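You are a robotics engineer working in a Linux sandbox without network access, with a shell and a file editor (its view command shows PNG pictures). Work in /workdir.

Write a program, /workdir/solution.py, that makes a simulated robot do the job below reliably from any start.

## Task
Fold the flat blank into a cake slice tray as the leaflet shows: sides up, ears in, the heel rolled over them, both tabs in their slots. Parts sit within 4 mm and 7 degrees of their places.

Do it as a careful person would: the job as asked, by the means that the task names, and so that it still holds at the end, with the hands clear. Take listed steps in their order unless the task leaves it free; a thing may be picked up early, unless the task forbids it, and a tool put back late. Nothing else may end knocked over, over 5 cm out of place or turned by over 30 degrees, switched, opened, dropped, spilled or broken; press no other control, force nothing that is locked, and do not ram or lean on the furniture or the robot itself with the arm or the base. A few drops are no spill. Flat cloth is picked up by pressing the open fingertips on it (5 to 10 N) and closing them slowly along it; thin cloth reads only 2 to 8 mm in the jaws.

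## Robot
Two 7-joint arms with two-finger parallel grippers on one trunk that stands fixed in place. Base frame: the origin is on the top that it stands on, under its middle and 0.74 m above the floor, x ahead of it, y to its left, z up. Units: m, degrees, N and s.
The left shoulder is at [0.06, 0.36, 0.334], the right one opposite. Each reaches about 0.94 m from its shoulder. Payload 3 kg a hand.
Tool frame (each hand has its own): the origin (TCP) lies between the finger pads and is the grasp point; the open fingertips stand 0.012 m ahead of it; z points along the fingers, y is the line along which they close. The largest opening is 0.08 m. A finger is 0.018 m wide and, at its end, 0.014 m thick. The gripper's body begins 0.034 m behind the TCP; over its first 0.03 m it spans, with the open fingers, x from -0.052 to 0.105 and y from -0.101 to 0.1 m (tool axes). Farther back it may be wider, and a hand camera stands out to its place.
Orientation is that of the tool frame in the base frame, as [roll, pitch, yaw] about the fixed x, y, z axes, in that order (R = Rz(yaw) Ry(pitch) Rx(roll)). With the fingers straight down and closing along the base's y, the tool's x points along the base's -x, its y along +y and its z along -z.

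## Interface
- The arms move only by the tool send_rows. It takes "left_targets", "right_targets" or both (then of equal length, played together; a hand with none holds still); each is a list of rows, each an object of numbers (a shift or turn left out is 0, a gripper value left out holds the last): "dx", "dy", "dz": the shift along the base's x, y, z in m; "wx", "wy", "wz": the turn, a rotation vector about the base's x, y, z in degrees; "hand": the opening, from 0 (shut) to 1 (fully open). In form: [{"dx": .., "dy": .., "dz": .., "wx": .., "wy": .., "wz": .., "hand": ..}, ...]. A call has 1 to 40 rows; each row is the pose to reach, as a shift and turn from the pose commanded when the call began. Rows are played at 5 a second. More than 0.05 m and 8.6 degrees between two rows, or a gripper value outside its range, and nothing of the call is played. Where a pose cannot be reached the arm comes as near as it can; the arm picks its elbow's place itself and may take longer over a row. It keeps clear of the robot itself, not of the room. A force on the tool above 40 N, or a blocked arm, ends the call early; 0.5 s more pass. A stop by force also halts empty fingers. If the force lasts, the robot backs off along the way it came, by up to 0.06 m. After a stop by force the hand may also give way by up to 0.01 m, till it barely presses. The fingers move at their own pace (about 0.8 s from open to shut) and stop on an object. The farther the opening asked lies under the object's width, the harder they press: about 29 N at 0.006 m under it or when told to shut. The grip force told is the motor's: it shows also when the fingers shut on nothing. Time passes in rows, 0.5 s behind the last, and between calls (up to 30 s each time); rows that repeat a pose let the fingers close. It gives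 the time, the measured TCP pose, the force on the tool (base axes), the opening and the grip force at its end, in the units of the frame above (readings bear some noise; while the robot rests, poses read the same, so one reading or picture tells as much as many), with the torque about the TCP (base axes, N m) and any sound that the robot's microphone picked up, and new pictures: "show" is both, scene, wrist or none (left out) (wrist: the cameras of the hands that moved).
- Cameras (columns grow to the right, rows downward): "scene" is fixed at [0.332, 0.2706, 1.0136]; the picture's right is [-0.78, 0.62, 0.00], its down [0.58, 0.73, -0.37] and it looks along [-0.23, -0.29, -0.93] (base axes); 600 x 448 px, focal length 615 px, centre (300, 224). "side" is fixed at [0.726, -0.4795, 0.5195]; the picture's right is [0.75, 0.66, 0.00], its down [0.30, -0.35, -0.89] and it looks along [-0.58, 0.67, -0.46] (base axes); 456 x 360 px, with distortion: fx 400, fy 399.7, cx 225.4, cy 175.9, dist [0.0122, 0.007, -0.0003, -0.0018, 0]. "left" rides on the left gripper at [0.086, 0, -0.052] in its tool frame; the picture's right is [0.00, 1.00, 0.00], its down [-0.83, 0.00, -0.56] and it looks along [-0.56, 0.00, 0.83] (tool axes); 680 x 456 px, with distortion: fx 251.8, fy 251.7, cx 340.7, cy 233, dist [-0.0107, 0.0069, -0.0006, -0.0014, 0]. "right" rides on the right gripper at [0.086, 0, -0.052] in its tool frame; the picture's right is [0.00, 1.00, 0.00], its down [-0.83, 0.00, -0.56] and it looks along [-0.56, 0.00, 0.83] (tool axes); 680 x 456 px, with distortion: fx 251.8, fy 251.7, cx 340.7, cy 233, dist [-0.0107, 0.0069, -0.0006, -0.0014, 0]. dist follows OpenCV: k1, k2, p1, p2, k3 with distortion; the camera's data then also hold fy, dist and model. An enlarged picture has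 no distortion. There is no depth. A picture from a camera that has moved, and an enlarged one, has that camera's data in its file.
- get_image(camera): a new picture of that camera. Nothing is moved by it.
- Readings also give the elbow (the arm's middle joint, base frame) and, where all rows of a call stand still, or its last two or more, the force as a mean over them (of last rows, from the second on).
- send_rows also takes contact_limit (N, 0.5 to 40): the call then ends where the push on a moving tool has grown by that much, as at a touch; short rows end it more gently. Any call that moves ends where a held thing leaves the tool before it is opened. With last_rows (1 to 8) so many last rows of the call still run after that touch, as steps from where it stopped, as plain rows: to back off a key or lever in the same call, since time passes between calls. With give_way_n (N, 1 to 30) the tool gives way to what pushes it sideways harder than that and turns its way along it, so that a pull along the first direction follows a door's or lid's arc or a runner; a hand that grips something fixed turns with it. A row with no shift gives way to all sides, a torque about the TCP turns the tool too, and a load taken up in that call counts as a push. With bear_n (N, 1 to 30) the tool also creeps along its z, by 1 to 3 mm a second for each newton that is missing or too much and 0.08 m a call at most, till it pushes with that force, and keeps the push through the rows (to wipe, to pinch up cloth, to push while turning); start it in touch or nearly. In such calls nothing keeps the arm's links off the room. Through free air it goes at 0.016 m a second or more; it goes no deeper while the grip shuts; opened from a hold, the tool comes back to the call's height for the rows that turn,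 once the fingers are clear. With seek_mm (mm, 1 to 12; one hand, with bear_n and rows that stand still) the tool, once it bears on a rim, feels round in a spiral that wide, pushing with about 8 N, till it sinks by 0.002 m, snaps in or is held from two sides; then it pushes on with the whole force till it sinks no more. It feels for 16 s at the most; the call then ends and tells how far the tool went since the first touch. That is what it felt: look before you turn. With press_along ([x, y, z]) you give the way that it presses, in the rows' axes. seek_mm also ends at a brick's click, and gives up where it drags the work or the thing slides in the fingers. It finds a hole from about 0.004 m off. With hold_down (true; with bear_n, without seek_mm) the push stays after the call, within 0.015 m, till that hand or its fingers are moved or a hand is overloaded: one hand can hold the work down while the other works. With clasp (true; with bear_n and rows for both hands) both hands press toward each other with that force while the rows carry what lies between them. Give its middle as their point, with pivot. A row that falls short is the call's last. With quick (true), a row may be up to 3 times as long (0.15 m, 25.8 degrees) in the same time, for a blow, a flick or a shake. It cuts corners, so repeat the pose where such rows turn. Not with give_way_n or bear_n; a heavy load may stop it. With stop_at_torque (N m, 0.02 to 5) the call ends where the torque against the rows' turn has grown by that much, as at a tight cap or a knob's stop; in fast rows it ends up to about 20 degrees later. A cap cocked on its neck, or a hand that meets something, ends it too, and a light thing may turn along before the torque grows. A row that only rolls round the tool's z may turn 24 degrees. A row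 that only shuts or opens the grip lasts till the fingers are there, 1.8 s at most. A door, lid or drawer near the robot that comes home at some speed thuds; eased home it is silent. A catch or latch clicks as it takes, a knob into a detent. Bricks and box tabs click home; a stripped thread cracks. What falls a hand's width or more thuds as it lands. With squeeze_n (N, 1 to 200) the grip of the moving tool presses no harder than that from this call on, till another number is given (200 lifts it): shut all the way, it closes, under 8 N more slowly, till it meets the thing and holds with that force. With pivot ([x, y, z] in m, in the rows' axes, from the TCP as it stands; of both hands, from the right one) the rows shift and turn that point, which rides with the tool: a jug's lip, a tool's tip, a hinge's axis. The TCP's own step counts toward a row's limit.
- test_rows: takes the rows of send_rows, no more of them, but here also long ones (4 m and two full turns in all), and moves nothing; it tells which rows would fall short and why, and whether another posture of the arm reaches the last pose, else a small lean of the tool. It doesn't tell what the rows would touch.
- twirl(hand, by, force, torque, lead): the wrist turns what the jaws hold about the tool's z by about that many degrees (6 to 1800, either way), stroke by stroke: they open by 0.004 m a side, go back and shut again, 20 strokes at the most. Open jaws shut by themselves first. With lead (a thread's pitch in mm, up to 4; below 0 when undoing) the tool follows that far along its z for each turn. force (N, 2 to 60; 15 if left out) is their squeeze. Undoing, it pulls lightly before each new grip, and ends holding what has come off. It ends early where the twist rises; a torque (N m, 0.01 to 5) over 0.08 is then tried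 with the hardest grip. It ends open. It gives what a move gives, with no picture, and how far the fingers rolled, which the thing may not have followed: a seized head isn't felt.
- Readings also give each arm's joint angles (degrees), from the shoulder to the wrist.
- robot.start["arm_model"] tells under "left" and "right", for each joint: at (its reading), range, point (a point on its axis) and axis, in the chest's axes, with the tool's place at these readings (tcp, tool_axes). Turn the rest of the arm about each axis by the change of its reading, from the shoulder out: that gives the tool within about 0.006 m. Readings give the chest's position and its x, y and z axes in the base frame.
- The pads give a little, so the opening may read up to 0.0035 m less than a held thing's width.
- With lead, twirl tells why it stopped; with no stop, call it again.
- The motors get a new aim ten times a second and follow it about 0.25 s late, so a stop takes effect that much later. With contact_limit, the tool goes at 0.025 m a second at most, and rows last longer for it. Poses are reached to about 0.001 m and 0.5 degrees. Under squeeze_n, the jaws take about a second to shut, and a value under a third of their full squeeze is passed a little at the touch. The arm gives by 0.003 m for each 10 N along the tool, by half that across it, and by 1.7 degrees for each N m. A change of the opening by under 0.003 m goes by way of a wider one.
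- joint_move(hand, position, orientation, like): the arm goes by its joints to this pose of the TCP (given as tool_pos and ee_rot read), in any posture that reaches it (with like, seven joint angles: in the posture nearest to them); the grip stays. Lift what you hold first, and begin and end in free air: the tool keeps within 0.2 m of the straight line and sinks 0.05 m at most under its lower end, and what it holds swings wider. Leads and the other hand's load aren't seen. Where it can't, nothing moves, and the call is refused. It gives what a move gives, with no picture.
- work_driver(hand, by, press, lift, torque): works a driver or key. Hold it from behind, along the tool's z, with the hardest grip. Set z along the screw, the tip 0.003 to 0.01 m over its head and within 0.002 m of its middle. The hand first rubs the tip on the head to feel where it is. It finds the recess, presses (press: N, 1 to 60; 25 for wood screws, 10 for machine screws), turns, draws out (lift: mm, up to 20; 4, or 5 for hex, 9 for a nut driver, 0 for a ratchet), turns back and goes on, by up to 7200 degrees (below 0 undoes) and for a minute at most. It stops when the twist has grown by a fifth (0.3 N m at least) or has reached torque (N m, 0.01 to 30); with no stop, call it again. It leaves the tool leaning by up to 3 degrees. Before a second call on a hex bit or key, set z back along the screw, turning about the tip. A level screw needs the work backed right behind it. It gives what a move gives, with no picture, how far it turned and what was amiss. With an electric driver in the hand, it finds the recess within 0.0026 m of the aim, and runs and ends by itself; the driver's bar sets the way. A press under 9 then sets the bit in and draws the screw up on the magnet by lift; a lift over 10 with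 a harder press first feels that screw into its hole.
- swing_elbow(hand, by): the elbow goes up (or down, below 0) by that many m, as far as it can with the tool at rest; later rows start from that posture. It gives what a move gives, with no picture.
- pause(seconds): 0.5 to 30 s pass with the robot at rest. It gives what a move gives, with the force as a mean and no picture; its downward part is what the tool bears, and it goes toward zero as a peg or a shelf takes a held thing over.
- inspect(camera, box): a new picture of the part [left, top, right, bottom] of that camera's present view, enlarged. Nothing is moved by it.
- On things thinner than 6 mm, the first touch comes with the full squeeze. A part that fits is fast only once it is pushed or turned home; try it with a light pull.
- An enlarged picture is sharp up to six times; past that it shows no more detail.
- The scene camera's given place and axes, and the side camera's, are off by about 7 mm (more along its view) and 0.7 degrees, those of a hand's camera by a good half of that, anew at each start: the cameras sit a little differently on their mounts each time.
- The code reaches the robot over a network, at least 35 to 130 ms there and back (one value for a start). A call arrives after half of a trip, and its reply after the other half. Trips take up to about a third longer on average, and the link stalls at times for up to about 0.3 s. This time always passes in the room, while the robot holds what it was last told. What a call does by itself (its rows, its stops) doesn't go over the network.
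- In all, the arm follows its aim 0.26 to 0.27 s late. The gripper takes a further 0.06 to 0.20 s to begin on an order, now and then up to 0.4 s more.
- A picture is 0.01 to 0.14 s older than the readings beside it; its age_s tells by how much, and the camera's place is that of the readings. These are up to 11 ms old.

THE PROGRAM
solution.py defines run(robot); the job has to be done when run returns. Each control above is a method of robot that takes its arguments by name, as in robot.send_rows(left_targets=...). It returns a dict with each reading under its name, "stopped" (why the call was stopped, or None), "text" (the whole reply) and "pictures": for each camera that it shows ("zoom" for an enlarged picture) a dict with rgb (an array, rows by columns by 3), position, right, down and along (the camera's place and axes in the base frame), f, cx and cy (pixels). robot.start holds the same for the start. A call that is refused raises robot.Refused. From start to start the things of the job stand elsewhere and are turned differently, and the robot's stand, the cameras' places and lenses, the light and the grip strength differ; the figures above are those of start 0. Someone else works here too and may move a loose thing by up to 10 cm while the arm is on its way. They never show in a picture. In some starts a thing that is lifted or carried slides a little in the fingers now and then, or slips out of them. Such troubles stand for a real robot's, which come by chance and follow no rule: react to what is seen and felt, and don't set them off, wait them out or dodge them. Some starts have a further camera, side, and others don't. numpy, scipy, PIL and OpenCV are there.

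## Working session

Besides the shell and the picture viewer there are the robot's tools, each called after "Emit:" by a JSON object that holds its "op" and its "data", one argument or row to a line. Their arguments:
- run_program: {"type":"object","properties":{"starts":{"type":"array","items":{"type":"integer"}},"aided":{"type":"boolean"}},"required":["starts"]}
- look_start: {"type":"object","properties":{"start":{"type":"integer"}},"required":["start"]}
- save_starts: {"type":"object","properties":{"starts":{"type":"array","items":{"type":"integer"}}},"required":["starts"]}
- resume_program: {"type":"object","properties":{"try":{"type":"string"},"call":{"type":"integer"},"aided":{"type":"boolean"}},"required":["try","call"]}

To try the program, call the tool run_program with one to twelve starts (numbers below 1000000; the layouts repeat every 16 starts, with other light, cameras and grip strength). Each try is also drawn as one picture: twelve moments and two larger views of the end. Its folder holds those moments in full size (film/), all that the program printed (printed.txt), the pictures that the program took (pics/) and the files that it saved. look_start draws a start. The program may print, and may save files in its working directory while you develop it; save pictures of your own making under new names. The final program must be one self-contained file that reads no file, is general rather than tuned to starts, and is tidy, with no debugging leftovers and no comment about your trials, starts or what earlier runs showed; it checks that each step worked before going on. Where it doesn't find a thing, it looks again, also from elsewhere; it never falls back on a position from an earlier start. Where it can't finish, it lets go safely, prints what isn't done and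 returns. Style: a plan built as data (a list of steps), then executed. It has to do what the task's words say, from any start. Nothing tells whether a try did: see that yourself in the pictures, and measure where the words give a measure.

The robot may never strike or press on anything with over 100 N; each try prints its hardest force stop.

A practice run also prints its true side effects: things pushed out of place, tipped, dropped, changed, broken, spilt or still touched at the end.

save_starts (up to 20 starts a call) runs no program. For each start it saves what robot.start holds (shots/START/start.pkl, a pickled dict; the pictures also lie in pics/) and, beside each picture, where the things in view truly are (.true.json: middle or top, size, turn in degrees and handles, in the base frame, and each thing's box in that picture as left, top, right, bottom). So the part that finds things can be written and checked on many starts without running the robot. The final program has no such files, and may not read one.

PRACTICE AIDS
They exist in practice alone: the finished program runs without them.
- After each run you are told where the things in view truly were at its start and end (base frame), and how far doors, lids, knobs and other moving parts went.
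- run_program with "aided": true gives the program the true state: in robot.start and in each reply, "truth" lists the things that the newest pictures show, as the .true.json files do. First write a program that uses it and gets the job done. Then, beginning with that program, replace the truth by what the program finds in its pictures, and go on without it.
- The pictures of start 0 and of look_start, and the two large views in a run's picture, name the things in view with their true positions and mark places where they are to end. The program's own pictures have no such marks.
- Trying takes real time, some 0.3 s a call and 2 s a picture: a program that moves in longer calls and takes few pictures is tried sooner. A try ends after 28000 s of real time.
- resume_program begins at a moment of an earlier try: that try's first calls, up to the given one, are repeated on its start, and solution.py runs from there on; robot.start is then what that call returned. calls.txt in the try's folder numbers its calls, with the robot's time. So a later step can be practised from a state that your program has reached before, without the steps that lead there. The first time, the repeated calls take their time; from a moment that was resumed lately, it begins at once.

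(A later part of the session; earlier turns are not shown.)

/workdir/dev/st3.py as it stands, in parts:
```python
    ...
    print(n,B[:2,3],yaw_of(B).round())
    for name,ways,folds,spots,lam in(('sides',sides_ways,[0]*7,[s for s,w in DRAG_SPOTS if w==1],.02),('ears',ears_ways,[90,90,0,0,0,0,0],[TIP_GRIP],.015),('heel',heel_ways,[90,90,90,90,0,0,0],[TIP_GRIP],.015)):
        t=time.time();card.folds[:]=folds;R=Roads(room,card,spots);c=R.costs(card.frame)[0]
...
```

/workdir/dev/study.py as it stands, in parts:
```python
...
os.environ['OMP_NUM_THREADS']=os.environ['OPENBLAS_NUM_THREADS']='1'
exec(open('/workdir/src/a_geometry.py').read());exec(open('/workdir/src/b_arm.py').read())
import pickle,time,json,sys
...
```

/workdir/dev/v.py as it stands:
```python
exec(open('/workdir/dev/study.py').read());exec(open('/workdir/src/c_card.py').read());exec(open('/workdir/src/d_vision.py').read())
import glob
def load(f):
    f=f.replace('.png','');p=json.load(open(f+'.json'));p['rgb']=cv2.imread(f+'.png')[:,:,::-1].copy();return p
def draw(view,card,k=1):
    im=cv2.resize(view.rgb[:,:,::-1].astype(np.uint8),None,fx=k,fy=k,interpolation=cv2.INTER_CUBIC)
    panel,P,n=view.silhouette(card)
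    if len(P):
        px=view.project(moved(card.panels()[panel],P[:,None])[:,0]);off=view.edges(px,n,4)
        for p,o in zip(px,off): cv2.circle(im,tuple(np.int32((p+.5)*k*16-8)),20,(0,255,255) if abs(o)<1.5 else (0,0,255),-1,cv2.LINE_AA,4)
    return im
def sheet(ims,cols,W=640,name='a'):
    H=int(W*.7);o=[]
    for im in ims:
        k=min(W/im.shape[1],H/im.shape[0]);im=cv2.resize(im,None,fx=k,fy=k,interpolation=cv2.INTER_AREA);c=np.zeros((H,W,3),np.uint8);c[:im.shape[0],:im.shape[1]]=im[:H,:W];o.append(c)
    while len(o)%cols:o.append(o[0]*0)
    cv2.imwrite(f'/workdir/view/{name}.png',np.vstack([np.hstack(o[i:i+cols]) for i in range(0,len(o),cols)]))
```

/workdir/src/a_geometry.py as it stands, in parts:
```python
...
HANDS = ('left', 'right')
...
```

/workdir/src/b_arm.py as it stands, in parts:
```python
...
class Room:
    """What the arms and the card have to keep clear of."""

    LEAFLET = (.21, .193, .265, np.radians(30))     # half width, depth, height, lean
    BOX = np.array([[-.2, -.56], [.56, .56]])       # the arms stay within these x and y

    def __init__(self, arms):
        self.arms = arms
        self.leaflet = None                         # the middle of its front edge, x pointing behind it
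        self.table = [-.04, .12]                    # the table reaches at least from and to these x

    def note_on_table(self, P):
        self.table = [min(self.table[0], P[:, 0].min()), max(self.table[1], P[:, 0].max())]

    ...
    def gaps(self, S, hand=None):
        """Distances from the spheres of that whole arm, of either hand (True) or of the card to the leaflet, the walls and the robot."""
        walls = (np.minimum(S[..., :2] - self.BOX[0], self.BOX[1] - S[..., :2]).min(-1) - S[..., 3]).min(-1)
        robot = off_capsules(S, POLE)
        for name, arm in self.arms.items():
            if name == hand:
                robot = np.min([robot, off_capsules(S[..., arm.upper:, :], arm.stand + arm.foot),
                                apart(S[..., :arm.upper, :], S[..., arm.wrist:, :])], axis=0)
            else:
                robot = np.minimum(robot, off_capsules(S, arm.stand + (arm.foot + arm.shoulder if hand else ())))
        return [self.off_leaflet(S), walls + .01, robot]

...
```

View /workdir/view/a.png

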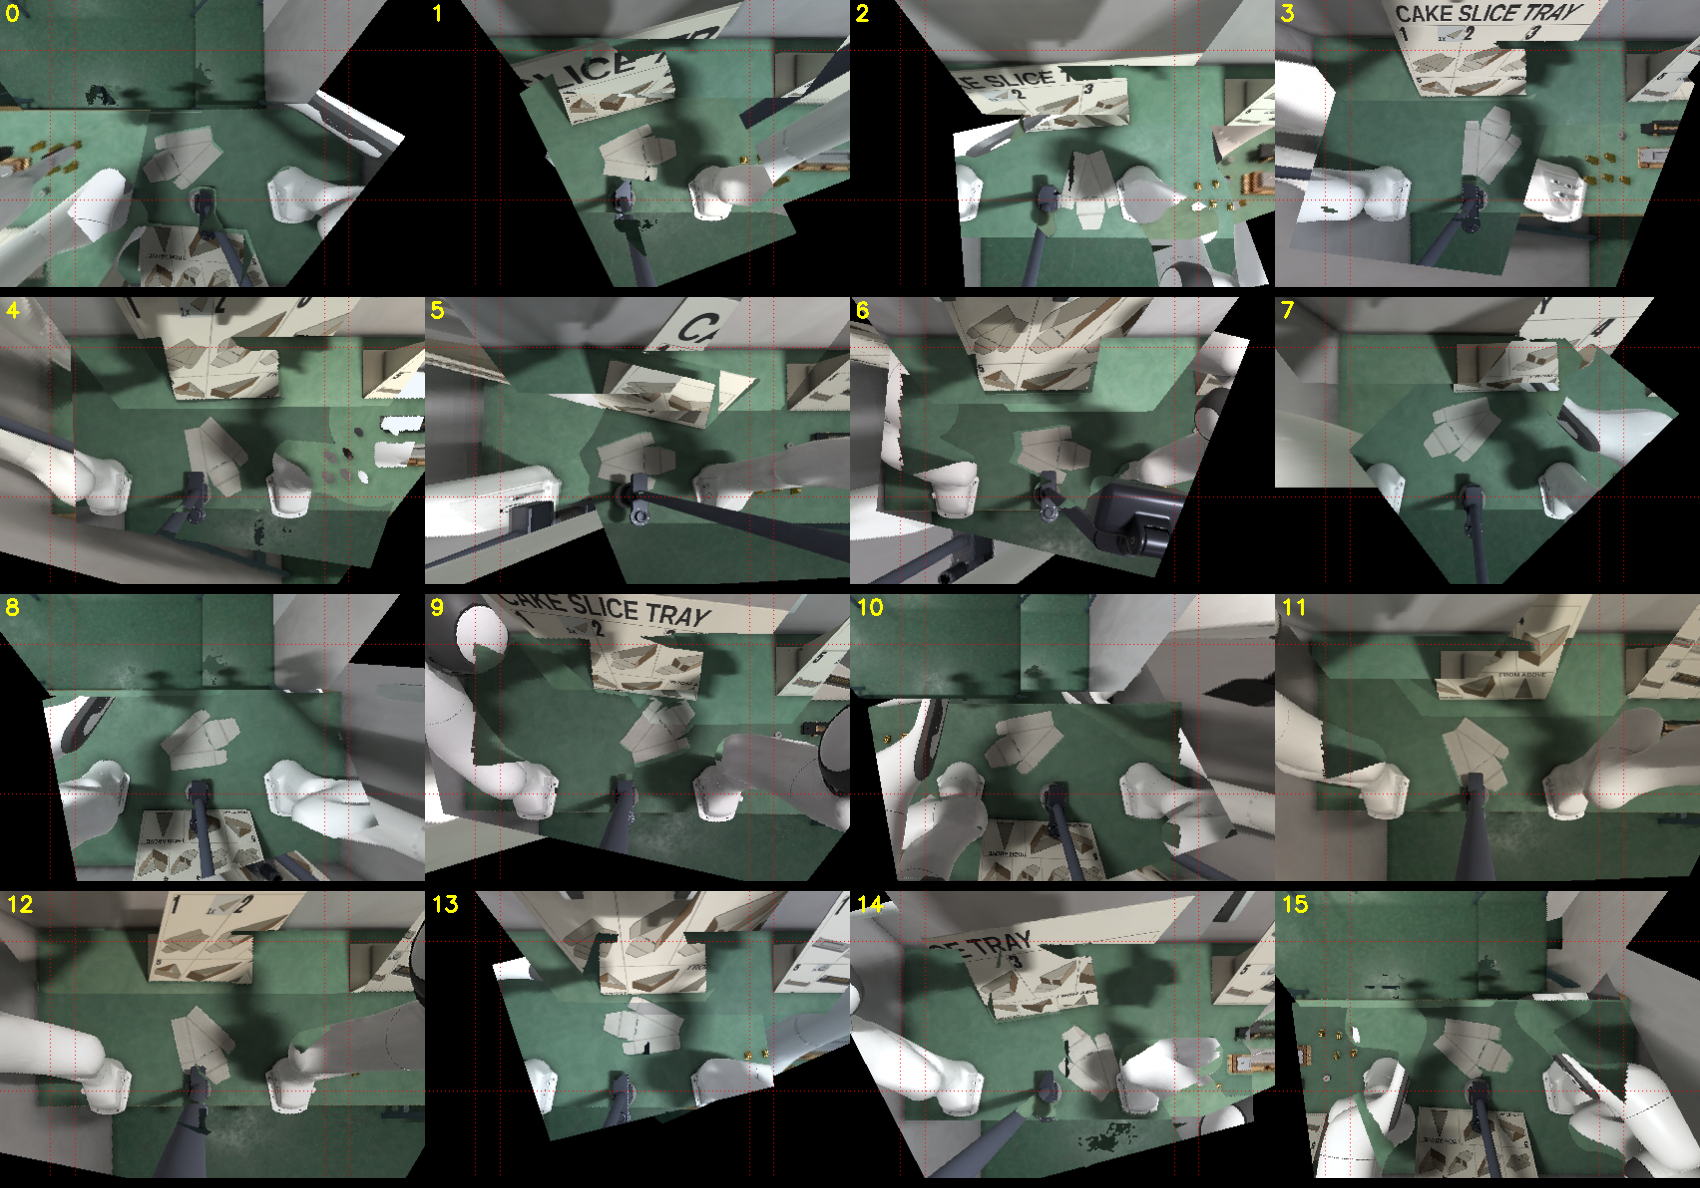

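```bash
cd /workdir; python3 - <<'E'
p='/workdir/src/b_arm.py';s=open(p).read()
s=s.replace("""    BOX = np.array([[-.2, -.56], [.56, .56]])       # the arms stay within these x and y
""","""    SIDE, REAR, FRONT = .5, -.2, .52                # walls may stand this near
""")
s=s.replace("""        walls = (np.minimum(S[..., :2] - self.BOX[0], self.BOX[1] - S[..., :2]).min(-1) - S[..., 3]).min(-1)
""","""        x, y, _, r = np.moveaxis(S[..., 4 * (hand in HANDS):, :], -1, 0)
        walls = (np.min([x - self.REAR, max(self.FRONT, self.table[1]) - x, self.SIDE - np.abs(y)], axis=0) - r).min(-1)
""").replace("walls + .01, robot]","walls, robot]")
open(p,'w').write(s)
p='/workdir/dev/st3.py';s=open(p).read();s=s.replace("==1],.02)","==1],.012)").replace(",.015)",",.012)");open(p,'w').write(s)
E
(timeout 570 python3 dev/st3.py 0 1 2 3 4 5 6 7 > /tmp/a.txt &  timeout 570 python3 dev/st3.py 8 9 10 11 12 13 14 15 > /tmp/b.txt; wait); cat /tmp/a.txt /tmp/b.txt
```

```text
0 [0.153 0.106] -63.0
   sides ease 9 val 2 [0.23  0.148] -70.0 tip right 90 len 0.10 [57, 14, -7, 142, 4, 25, -45] [102, 13, -55, 152, -154, -24, 43] 10
   ears ease 10 val 5 [0.23  0.088] -70.0 tip right 90 len 0.08 [41, -2, 6, 165, 1, 17, -64] [102, 13, -54, 151, -153, -24, 43] 9
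   heel ease 10 val 0 [ 0.23  -0.092] -70.0 tip right 90 len 0.20 [66, 11, -56, 153, -155, -23, 57] [122, -8, -55, 155, -13, 30, -82] 9
1 [ 0.184 -0.094] 99.0
   sides ease 11 val 3 [ 0.279 -0.263] 130.0 tip left -90 len 0.25 [91, 21, -5, 130, 4, 30, 15] [71, 13, -56, 151, -154, -23, -48] 8
   ears ease 5 val 2 [ 0.279 -0.263] 130.0 tip left 90 len 0.00 [87, 13, -7, 142, 4, 25, 27] [-36, 13, 55, 151, 152, -24, -176] 11
   heel ease 11 val -3 [ 0.25  -0.132] -70.0 tip right -90 len 0.63 [54, 13, -54, 151, -153, -24, 46] [77, 2, -9, 147, 1, 31, 88] 11
2 [-0.001 -0.162] 3.0
   sides none 5
   ears ease 11 val -1 [0.181 0.157] 50.0 tip left -90 len 0.55 [58, 12, -55, 152, -154, -23, 29] [33, 19, 44, 140, -29, 28, -39] 6
   heel ease 9 val 5 [0.205 0.134] 60.0 tip left -90 len 0.04 [59, 11, -56, 153, -155, -23, 41] [42, 1, 34, 149, -1, 30, -73] 6
3 [ 0.251 -0.065] 158.0
   sides ease 11 val 4 [ 0.279 -0.263] 130.0 tip left -90 len 0.24 [81, 21, 5, 130, -3, 30, 20] [71, 13, -56, 152, -154, -23, -48] 13
   ears ease 11 val 4 [ 0.225 -0.086] 60.0 tip left 90 len 0.28 [38, 2, 7, 160, -1, 18, -74] [106, 13, -55, 151, -154, -23, -123] 19
   heel ease 11 val 3 [0.275 0.09 ] 80.0 tip left -90 len 0.22 [62, 12, -55, 152, -154, -23, 64] [121, -3, -60, 152, -6, 30, -104] 22
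4 [ 0.11  -0.081] 29.0
   sides ease 9 val -11 [ 0.2  -0.13] 90.0 tip left -90 len 0.24 [-29, 40, 90, 165, -72, 42, 20] [101, 15, -54, 149, -152, -25, 21] 12
   ears ease 19 val 10 [0.301 0.117] 50.0 tip left 90 len 0.33 [-15, 2, 27, 159, -3, 19, -115] [111, 19, -42, 141, 27, 28, 85] 11
   heel ease 13 val 13 [0.301 0.117] 50.0 tip left 90 len 0.00 [-15, 2, 27, 159, -3, 19, -115] [122, 6, -55, 146, 9, 31, 99] 9
5 [ 0.142 -0.074] 92.0
   sides ease 11 val -1 [0.299 0.223] -130.0 tip right 90 len 0.52 [36, 9, 27, 150, -11, 22, 41] [75, 13, -56, 151, -154, -23, -44] 8
   ears ease 20 val 8 [0.277 0.101] 40.0 tip left -90 len 0.57 [-10, 4, 28, 157, -6, 19, -117] [39, 12, 26, 146, -13, 24, -53] 10
   heel ease 13 val 13 [0.277 0.101] 40.0 tip left -90 len 0.00 [-10, 4, 28, 157, -6, 19, -117] [35, 1, 34, 149, -1, 30, -60] 6
6 [ 0.16  -0.053] 81.0
   sides ease 11 val 2 [ 0.285 -0.27 ] 100.0 tip left -90 len 0.28 [68, 14, 7, 141, -4, 25, -19] [68, 13, -56, 152, -154, -23, -22] 15
   ears ease 11 val 5 [ 0.245 -0.106] 60.0 tip left -90 len 0.22 [57, 5, -11, 155, 3, 20, -77] [100, 12, -55, 152, -155, -23, 52] 21
   heel ease 12 val 6 [ 0.34 -0.07] 90.0 tip left 90 len 0.13 [11, -1, 28, 164, 1, 17, -52] [148, 45, -100, 160, 62, 51, -6] 24
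7 [0.247 0.073] -58.0
   sides ease 10 val 4 [0.152 0.05 ] -20.0 tip right 90 len 0.13 [-4, 33, 56, 131, -47, 39, -54] [-28, 40, 87, 162, -71, 43, 14] 21
   ears ease 20 val 13 [0.254 0.105] 30.0 tip left -90 len 0.22 [-26, 7, 46, 156, -14, 20, -118] [5, 26, 62, 142, -46, 33, -16] 8
   heel ease 13 val 10 [0.257 0.081] 40.0 tip left -90 len 0.03 [-27, 3, 48, 159, -8, 19, -112] [-28, 27, 93, 151, -45, 40, -27] 20
8 [ 0.219 -0.047] 114.0
   sides ease 11 val 3 [ 0.23  -0.168] 70.0 tip left -90 len 0.19 [59, 0, 6, 162, 0, 18, -63] [92, 12, -56, 152, -155, -23, 33] 18
   ears ease 11 val 7 [ 0.225 -0.086] 60.0 tip left -90 len 0.09 [38, 2, 7, 160, -1, 18, -74] [106, 12, -55, 152, -154, -23, 57] 15
   heel ease 11 val 3 [ 0.25  -0.132] -70.0 tip right 90 len 0.42 [55, 13, -55, 151, -153, -24, 46] [36, 2, 32, 148, -2, 31, -90] 14
9 [ 0.278 -0.166] 125.0
   sides ease 8 val -3 [ 0.25  -0.208] 110.0 tip left -90 len 0.09 [36, 11, 43, 150, -20, 23, 9] [84, 13, -56, 152, -154, -23, -15] 14
   ears ease 20 val 10 [0.301 0.097] 50.0 tip left -90 len 0.40 [-13, 3, 28, 158, -4, 19, -111] [92, 12, -26, 145, 13, 24, -86] 9
   heel ease 13 val 13 [0.301 0.097] 50.0 tip left -90 len 0.00 [-13, 3, 28, 158, -4, 19, -111] [99, 1, -34, 149, 1, 30, -76] 8
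10 [0.191 0.145] -61.0
   sides ease 11 val 5 [0.25  0.168] -70.0 tip right 90 len 0.08 [43, 17, 7, 136, -4, 27, -40] [96, 12, -56, 152, -155, -23, 38] 14
   ears ease 11 val 7 [0.225 0.086] -60.0 tip right 90 len 0.10 [52, 2, -7, 160, 1, 18, -75] [106, 13, -55, 151, -153, -23, 57] 13
   heel ease 11 val 3 [0.25  0.132] 70.0 tip left -90 len 0.42 [54, 13, -54, 151, -153, -24, 46] [60, 2, 9, 148, -1, 31, -91] 12
11 [ 0.128 -0.027] 38.0
   sides ease 8 val -1 [ 0.2  -0.13] 90.0 tip left -90 len 0.23 [-30, 40, 90, 165, -72, 42, 19] [101, 15, -54, 149, -152, -25, 21] 11
   ears ease 17 val 7 [0.301 0.117] 50.0 tip left 90 len 0.33 [-15, 2, 27, 159, -3, 19, -115] [111, 19, -42, 141, 27, 28, 85] 14
   heel ease 13 val 13 [0.301 0.117] 50.0 tip left 90 len 0.00 [-15, 2, 27, 159, -3, 19, -115] [122, 6, -55, 146, 9, 32, 99] 6
12 [ 0.142 -0.035] 29.0
   sides ease 10 val 2 [0.152 0.05 ] -20.0 tip right 90 len 0.21 [-4, 33, 56, 132, -47, 39, -54] [-28, 40, 88, 162, -71, 43, 14] 21
   ears ease 11 val 6 [0.241 0.003] -50.0 tip right 90 len 0.14 [-16, 2, 49, 161, -4, 18, -94] [-38, 18, 91, 163, -47, 24, -42] 25
   heel ease 13 val 7 [ 0.35  -0.132] -70.0 tip right 90 len 0.22 [-2, -1, 8, 163, 0, 17, -105] [-13, 24, 69, 137, -36, 40, -77] 25
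13 [ 0.261 -0.042] -98.0
   sides ease 11 val 1 [0.29  0.208] -110.0 tip right 90 len 0.31 [49, 10, 7, 148, -3, 23, 6] [81, 12, -56, 152, -155, -23, -18] 13
   ears ease 20 val 9 [0.301 0.077] 50.0 tip left -90 len 0.54 [-10, 4, 27, 157, -5, 19, -107] [55, 9, 7, 149, -3, 22, -75] 13
   heel ease 13 val 13 [0.301 0.077] 50.0 tip left -90 len 0.00 [-10, 4, 27, 157, -5, 19, -107] [20, -3, 44, 152, 4, 30, -80] 8
14 [ 0.149 -0.145] -146.0
   sides ease 7 val -7 [ 0.275 -0.286] 120.0 tip left -90 len 0.37 [60, 22, 23, 130, -16, 31, 18] [68, 11, -57, 154, -157, -22, -40] 5
   ears ease 11 val 1 [ 0.181 -0.157] -50.0 tip right 90 len 0.58 [58, 12, -55, 152, -154, -23, 29] [33, 19, 44, 140, -29, 28, -39] 7
   heel ease 10 val 7 [ 0.25  -0.132] -70.0 tip right 90 len 0.09 [55, 13, -55, 151, -153, -24, 46] [36, 2, 32, 148, -2, 31, -90] 9
15 [ 0.153 -0.026] 64.0
   sides ease 8 val -8 [ 0.2  -0.13] 90.0 tip left -90 len 0.19 [-29, 40, 90, 165, -72, 42, 19] [101, 15, -54, 149, -152, -25, 21] 8
   ears ease 9 val 3 [ 0.195 -0.05 ] 80.0 tip left -90 len 0.09 [96, 14, -54, 150, -152, -24, 98] [103, 14, -46, 147, -155, -25, 45] 7
   heel ease 3 val -4 [0.21  0.072] 70.0 tip left -90 len 0.14 [71, 9, -54, 155, -159, -21, 68] [-40, 27, 103, 157, -45, 38, -57] 8
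```

```bash
cd /workdir && ls && wc -l src/*.py && cat dev/build.sh dev/res.sh && cat src/a_geometry.py src/b_arm.py
```

```text
__pycache__
dev
pics
runs
shots
solution.py
src
start0
view
   92 src/a_geometry.py
  187 src/b_arm.py
   87 src/c_card.py
  174 src/d_vision.py
   79 src/e_hands.py
  182 src/f_plan.py
  126 src/g_rig.py
  429 src/h_job.py
 1356 total
#!/bin/bash
cd /workdir; cat src/[a-h]_*.py "$@" > solution.py; python3 -m py_compile solution.py
#!/bin/bash
# res.sh RUN CALL [extra.py]: build a solution that resumes at that step
cd /workdir; f=$(ls runs/$1*/state_$(printf %03d $2).txt runs/$1*/*/state_$(printf %03d $2).txt 2>/dev/null | head -1)
printf "\n_CODE = '%s'\n_run = run\ndef run(robot): _run(robot, *_resume(robot, _CODE))\n" "$(cat $f)" > /tmp/res.py
dev/build.sh dev/dbg.py /tmp/res.py $3; echo $f
"""Folds the flat blank into a cake slice tray.

One hand holds the card down while the other lifts and creases each side. Then the tip hand pinches both
sides upright, and the heel hand turns the ears in, rolls the heel over them and presses the tabs home.
The blank's frame: origin in the middle of the heel crease, u toward the tip, v to the left, z up.
"""
import itertools
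import re

import cv2
import numpy as np
from scipy.sparse import coo_matrix
from scipy.sparse.csgraph import dijkstra
from scipy.spatial.transform import Rotation

HANDS = ('left', 'right')
OTHER = {'left': 'right', 'right': 'left'}
X, Y, Z = np.eye(3)


class Trouble(Exception):
    """A step did not come out as it should."""


class NoWay(Trouble):
    """A move could not be begun."""


# ---------------------------------------------------------------- poses

def unit(v):
    return np.asarray(v, float) / np.linalg.norm(v)


def rot(axis, degrees):
    return Rotation.from_rotvec(unit(axis) * np.radians(degrees)).as_matrix()


def pose(p, R=np.eye(3)):
    T = np.eye(4)
    T[:3, :3], T[:3, 3] = R, p
    return T


def flat(x, y, yaw):
    """One pose on the table, or many."""
    T = np.zeros(np.shape(x) + (4, 4)) + np.eye(4)
    c, s = np.cos(np.radians(yaw)), np.sin(np.radians(yaw))
    T[..., 0, 0], T[..., 0, 1], T[..., 1, 0], T[..., 1, 1], T[..., 0, 3], T[..., 1, 3] = c, -s, s, c, x, y
    return T


def grid(*ranges):
    return np.stack(np.meshgrid(*ranges, indexing='ij'), axis=-1).reshape(-1, len(ranges))


def yaw_of(T):
    return np.degrees(np.arctan2(T[..., 1, 0], T[..., 0, 0]))


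def about(point, axis, degrees):
    R = rot(axis, degrees)
    return pose(point - R @ point, R)


def shifted(T, d):
    return pose(d) @ T


def moved(T, points):
    """Points (n, 3) carried by one pose or by each of many."""
    return points @ np.swapaxes(T[..., :3, :3], -1, -2) + T[..., None, :3, 3]


def turn_between(A, B):
    return Rotation.from_matrix(B[:3, :3] @ A[:3, :3].T).as_rotvec()


def distance(A, B):
    return np.linalg.norm(A[:3, 3] - B[:3, 3]), np.degrees(np.linalg.norm(turn_between(A, B)))


def dense(poses, step=.03, turn=8):
    """The straight way through the poses, in steps of at most that length and turn."""
    way = [poses[0]]
    for A, B in zip(poses, poses[1:]):
        d, a = distance(A, B)
        n = max(1, int(np.ceil(max(d / step, a / turn) - 1e-9)))
        way += [pose(A[:3, 3] + (B - A)[:3, 3] * i / n, Rotation.from_rotvec(turn_between(A, B) * i / n).as_matrix() @ A[:3, :3])
                for i in range(1, n + 1)]
    return way


# ---------------------------------------------------------------- the arms and the room

def chain(*capsules):
    """Spheres (x, y, z, r) along capsules (one end, other end, r)."""
    spheres = []
    for a, b, r in capsules:
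        n = int(np.ceil(np.linalg.norm(np.subtract(b, a)) / r)) + 1
        spheres += [[*p, r] for p in np.linspace(a, b, n)]
    return np.array(spheres)


def placed(T, spheres):
    P = moved(T, spheres[:, :3])
    return np.concatenate([P, np.broadcast_to(spheres[:, 3:], P.shape[:-1] + (1,))], axis=-1)


def apart(A, B):
    """Least distance between two sets of spheres, for each leading index."""
    a, b = A[..., :3], B[..., :3]
    square = (a * a).sum(-1)[..., :, None] + (b * b).sum(-1)[..., None, :] - 2 * a @ np.swapaxes(b, -1, -2)
    return (np.sqrt(np.maximum(square, 0)) - A[..., :, None, 3] - B[..., None, :, 3]).min(axis=(-1, -2))


def off_capsules(spheres, capsules):
    least = np.inf
    for a, b, r in capsules:
        d, e = spheres[..., :3] - a, np.subtract(b, a)
        d = d - np.clip(d @ e / (e @ e), 0, 1)[..., None] * e
        least = np.minimum(least, (np.sqrt((d * d).sum(-1)) - spheres[..., 3]).min(-1) - r)
    return least


HAND = chain(((0, 0, -.15), (0, 0, -.135), .045), ((0, -.07, -.128), (0, .07, -.128), .025),
             ((0, -.082, -.056), (0, .082, -.056), .023), ((0, -.08, -.09), (0, .08, -.09), .025),
             ((-.036, 0, -.06), (-.036, 0, -.072), .02), ((.045, 0, -.088), (.06, 0, -.082), .015),
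             ((.089, 0, -.069), (.089, 0, -.069), .02), ((0, -.045, -.005), (0, .045, -.005), .016))
POLE = (((0, 0, .01), (0, 0, .04), .05), ((-.07, 0, .1), (.05, 0, .1), .03),
        ((0, 0, .1), (-.18, 0, .85), .022), ((-.12, 0, .88), (-.08, 0, .88), .06))


class Arm:
    """Kinematics and outline of one arm; q is an array (..., 7) of joint angles in radians."""

    def __init__(self, model, chest, hand):
        self.at = np.radians(model['at'])
        self.lo, self.hi = np.radians(np.array(model['range']).T)
        self.points = np.array(model['point']) + chest
        self.axes = np.array([unit(a) for a in model['axis']])
        self.skew = np.cross(np.eye(3), self.axes[:, None])
        self.tool = pose(np.array(model['tcp']) + chest, Rotation.from_matrix(np.array(model['tool_axes']).T).as_matrix())
        s, (x, y, _) = -1 if hand == 'left' else 1, self.points[0]
        upright = {1: chain(((0, -.065, 0), (0, .065, 0), .06), ((0, 0, .06), (0, 0, .22), .06)),
                   2: chain(((.04, .015 * s, .27), (.0825, .03 * s, .316), .06)),
                   3: chain(((.0825, -.06, .316), (.0825, .06, .316), .055), ((.055, -.02 * s, .35), (0, 0, .42), .056)),
                   4: chain(((0, .01 * s, .48), (0, .01 * s, .48), .056), ((0, .04 * s, .52), (0, .08 * s, .59), .038),
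                            ((0, .085 * s, .62), (0, .08 * s, .7), .046)),
                   5: chain(((0, .04 * s, .7), (0, 0, .7), .05), ((-.044, 0, .7), (-.044, 0, .7), .048),
                            ((-.088, 0, .675), (-.088, 0, .76), .046))}
        zero = self.links(np.zeros(7))
        self.parts = {k: placed(np.linalg.inv(zero[k]) @ pose(self.points[0]), S) for k, S in upright.items()}
        self.parts[6] = placed(self.tool, HAND)
        self.upper, self.wrist = (sum(len(self.parts[k]) for k in range(1, last)) for last in (3, 5))
        self.stand = (((x - .08, y, -.04), (x - .02, y, -.04), .094), ((x - .04, y, .06), (x, y, .06), .075),
                      ((x, y, .08), (x, y, .3), .068))
        self.foot = (((x, y, 0), (x, y, .1), .118),)                # the robot lets no hand come nearer than this
        self.shoulder = (((x, y - .065, .334), (x, y + .065, .334), .06),)
        self.inward = unit([.5, s, 0])
        self.library = self.gather()
        self.parked = self.solve(np.radians([[0, -30, 0, 130, 0, 70, 0]]), pose([.4, y, .47], rot(Y, 180)), 30)[0][0]

    def links(self, q):
        d = (q - self.at)[..., None, None]
        R = np.eye(3) + np.sin(d) * self.skew + (1 - np.cos(d)) * (self.skew @ self.skew)
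        E = np.zeros(q.shape + (4, 4))
        E[..., :3, :3], E[..., 3, 3] = R, 1
        E[..., :3, 3] = self.points - (R @ self.points[..., None])[..., 0]
        for i in range(1, 7):
            E[..., i, :, :] = E[..., i - 1, :, :] @ E[..., i, :, :]
        return E

    def place(self, q):
        return self.links(q)[..., 6, :, :] @ self.tool

    def spheres(self, q):
        E = self.links(q)
        return np.concatenate([placed(E[..., k, :, :], S) for k, S in self.parts.items()], axis=-2)

    def margin(self, q):
        return np.degrees(np.minimum(q - self.lo, self.hi - q).min(axis=-1))

    def solve(self, q, T, rounds=6):
        """The least joint motion from each q (n, 7) to its pose T, as the rows move the arm, and whether it gets there."""
        q, T = q.copy(), np.broadcast_to(T, (len(q), 4, 4))
        busy = np.arange(len(q))
        for i in range(rounds + 1):
            if not len(busy):
                break
            E = self.links(q[busy])
            C = E[:, 6] @ self.tool
            turn = Rotation.from_matrix(T[busy, :3, :3] @ C[:, :3, :3].transpose(0, 2, 1)).as_rotvec()
            e = np.c_[T[busy, :3, 3] - C[:, :3, 3], turn]
            off = np.linalg.norm(e, axis=1) > 5e-4
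            busy, E, C, e = busy[off], E[off], C[off], e[off]
            if i < rounds:
                a = (E[..., :3, :3] @ self.axes[..., None])[..., 0]
                p = (E[..., :3, :3] @ self.points[..., None])[..., 0] + E[..., :3, 3]
                J = np.concatenate([np.cross(a, C[:, None, :3, 3] - p), a], axis=2)
                d = (J @ np.linalg.solve(J.transpose(0, 2, 1) @ J + 1e-5 * np.eye(6), e[..., None]))[..., 0]
                d *= np.minimum(1, .4 / (np.abs(d).max(axis=1, keepdims=True) + 1e-9))
                q[busy] = np.clip(q[busy] + d, self.lo, self.hi)
        return q, ~np.isin(np.arange(len(q)), busy)

    def gather(self):
        """Clearly different postures with the fingers down near the table, for each distance from the shoulder."""
        library, random = {}, np.random.default_rng(0)
        for d in (.17, .2, .23, .26, .29, .33, .4, .48, .58):
            T = pose(self.points[0] * [1, 1, 0] + self.inward * d + .03 * Z, rot(X, 180))
            seeds = self.lo + (self.hi - self.lo) * random.uniform(.05, .95, (700, 7))
            q, there = self.solve(np.r_[seeds, seeds], np.repeat([T, T @ flat(0, 0, 180)], len(seeds), axis=0), 30)
            q, found = q[there & (q[:, 1] > 0)], []
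            ease = np.minimum(q - self.lo, self.hi - q)[:, 1:6].min(axis=1)
            for p in q[np.argsort(-ease)][:np.sum(ease > .05)]:
                if all(np.abs(p - other)[1:6].max() > .3 for other in found):
                    found.append(p)
            library[d] = np.array(found).reshape(-1, 7)
        return library

    def postures(self, T):
        """Postures that reach the poses T (n, 4, 4): for each the index of its pose, and the postures."""
        def bearing(T):
            d = T[..., :3, 3] - self.points[0]
            return np.arctan2(d[..., 1], d[..., 0])

        radii = np.array(list(self.library))
        nearest = np.abs(np.linalg.norm((T[:, :3, 3] - self.points[0])[:, :2], axis=1)[:, None] - radii).argmin(axis=1)
        owner = np.concatenate([[i] * len(self.library[radii[k]]) for i, k in enumerate(nearest)]).astype(int)
        q = np.vstack([self.library[radii[k]] for k in nearest])
        q[:, 0] += (bearing(T[owner]) - bearing(self.place(q))) * self.axes[0, 2]
        q[:, 6] -= np.radians(yaw_of(T[owner]) - yaw_of(self.place(q))) * np.sign(self.axes[6] @ self.tool[:3, 2])
        q[:, [0, 6]] = (q[:, [0, 6]] + np.pi) % (2 * np.pi) - np.pi
        within = self.margin(q) > -5
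        q, there = self.solve(q[within], T[owner[within]])
        return owner[within][there], q[there]


class Room:
    """What the arms and the card have to keep clear of."""

    LEAFLET = (.21, .193, .265, np.radians(30))     # half width, depth, height, lean
    SIDE, REAR, FRONT = .5, -.2, .52                # walls may stand this near

    def __init__(self, arms):
        self.arms = arms
        self.leaflet = None                         # the middle of its front edge, x pointing behind it
        self.table = [-.04, .12]                    # the table reaches at least from and to these x

    def note_on_table(self, P):
        self.table = [min(self.table[0], P[:, 0].min()), max(self.table[1], P[:, 0].max())]

    def on_table(self, P):
        return np.minimum(P[..., 0] - self.table[0], self.table[1] - P[..., 0]).min(-1)

    def off_leaflet(self, S):
        half, depth, height, lean = self.LEAFLET
        if self.leaflet is None:
            return (S[..., 2] - S[..., 3]).min(-1) - height
        P = (S[..., :3] - self.leaflet[:3, 3]) @ self.leaflet[:3, :3]
        face = np.maximum(P @ [-np.cos(lean), 0, np.sin(lean)], np.maximum(P[..., 2] - height, P[..., 0] - depth))
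        side = np.abs(P[..., 1]) - half
        return (np.where((face > 0) & (side > 0), np.hypot(face, side), np.maximum(face, side)) - S[..., 3]).min(-1) - .003

    def gaps(self, S, hand=None):
        """Distances from the spheres of that whole arm, of either hand (True) or of the card to the leaflet, the walls and the robot."""
        x, y, _, r = np.moveaxis(S[..., 4 * (hand in HANDS):, :], -1, 0)
        walls = (np.min([x - self.REAR, max(self.FRONT, self.table[1]) - x, self.SIDE - np.abs(y)], axis=0) - r).min(-1)
        robot = off_capsules(S, POLE)
        for name, arm in self.arms.items():
            if name == hand:
                robot = np.min([robot, off_capsules(S[..., arm.upper:, :], arm.stand + arm.foot),
                                apart(S[..., :arm.upper, :], S[..., arm.wrist:, :])], axis=0)
            else:
                robot = np.minimum(robot, off_capsules(S, arm.stand + (arm.foot + arm.shoulder if hand else ())))
        return [self.off_leaflet(S), walls, robot]

    def clear(self, S, hand=None):
        return np.min(self.gaps(S, hand), axis=0)
```

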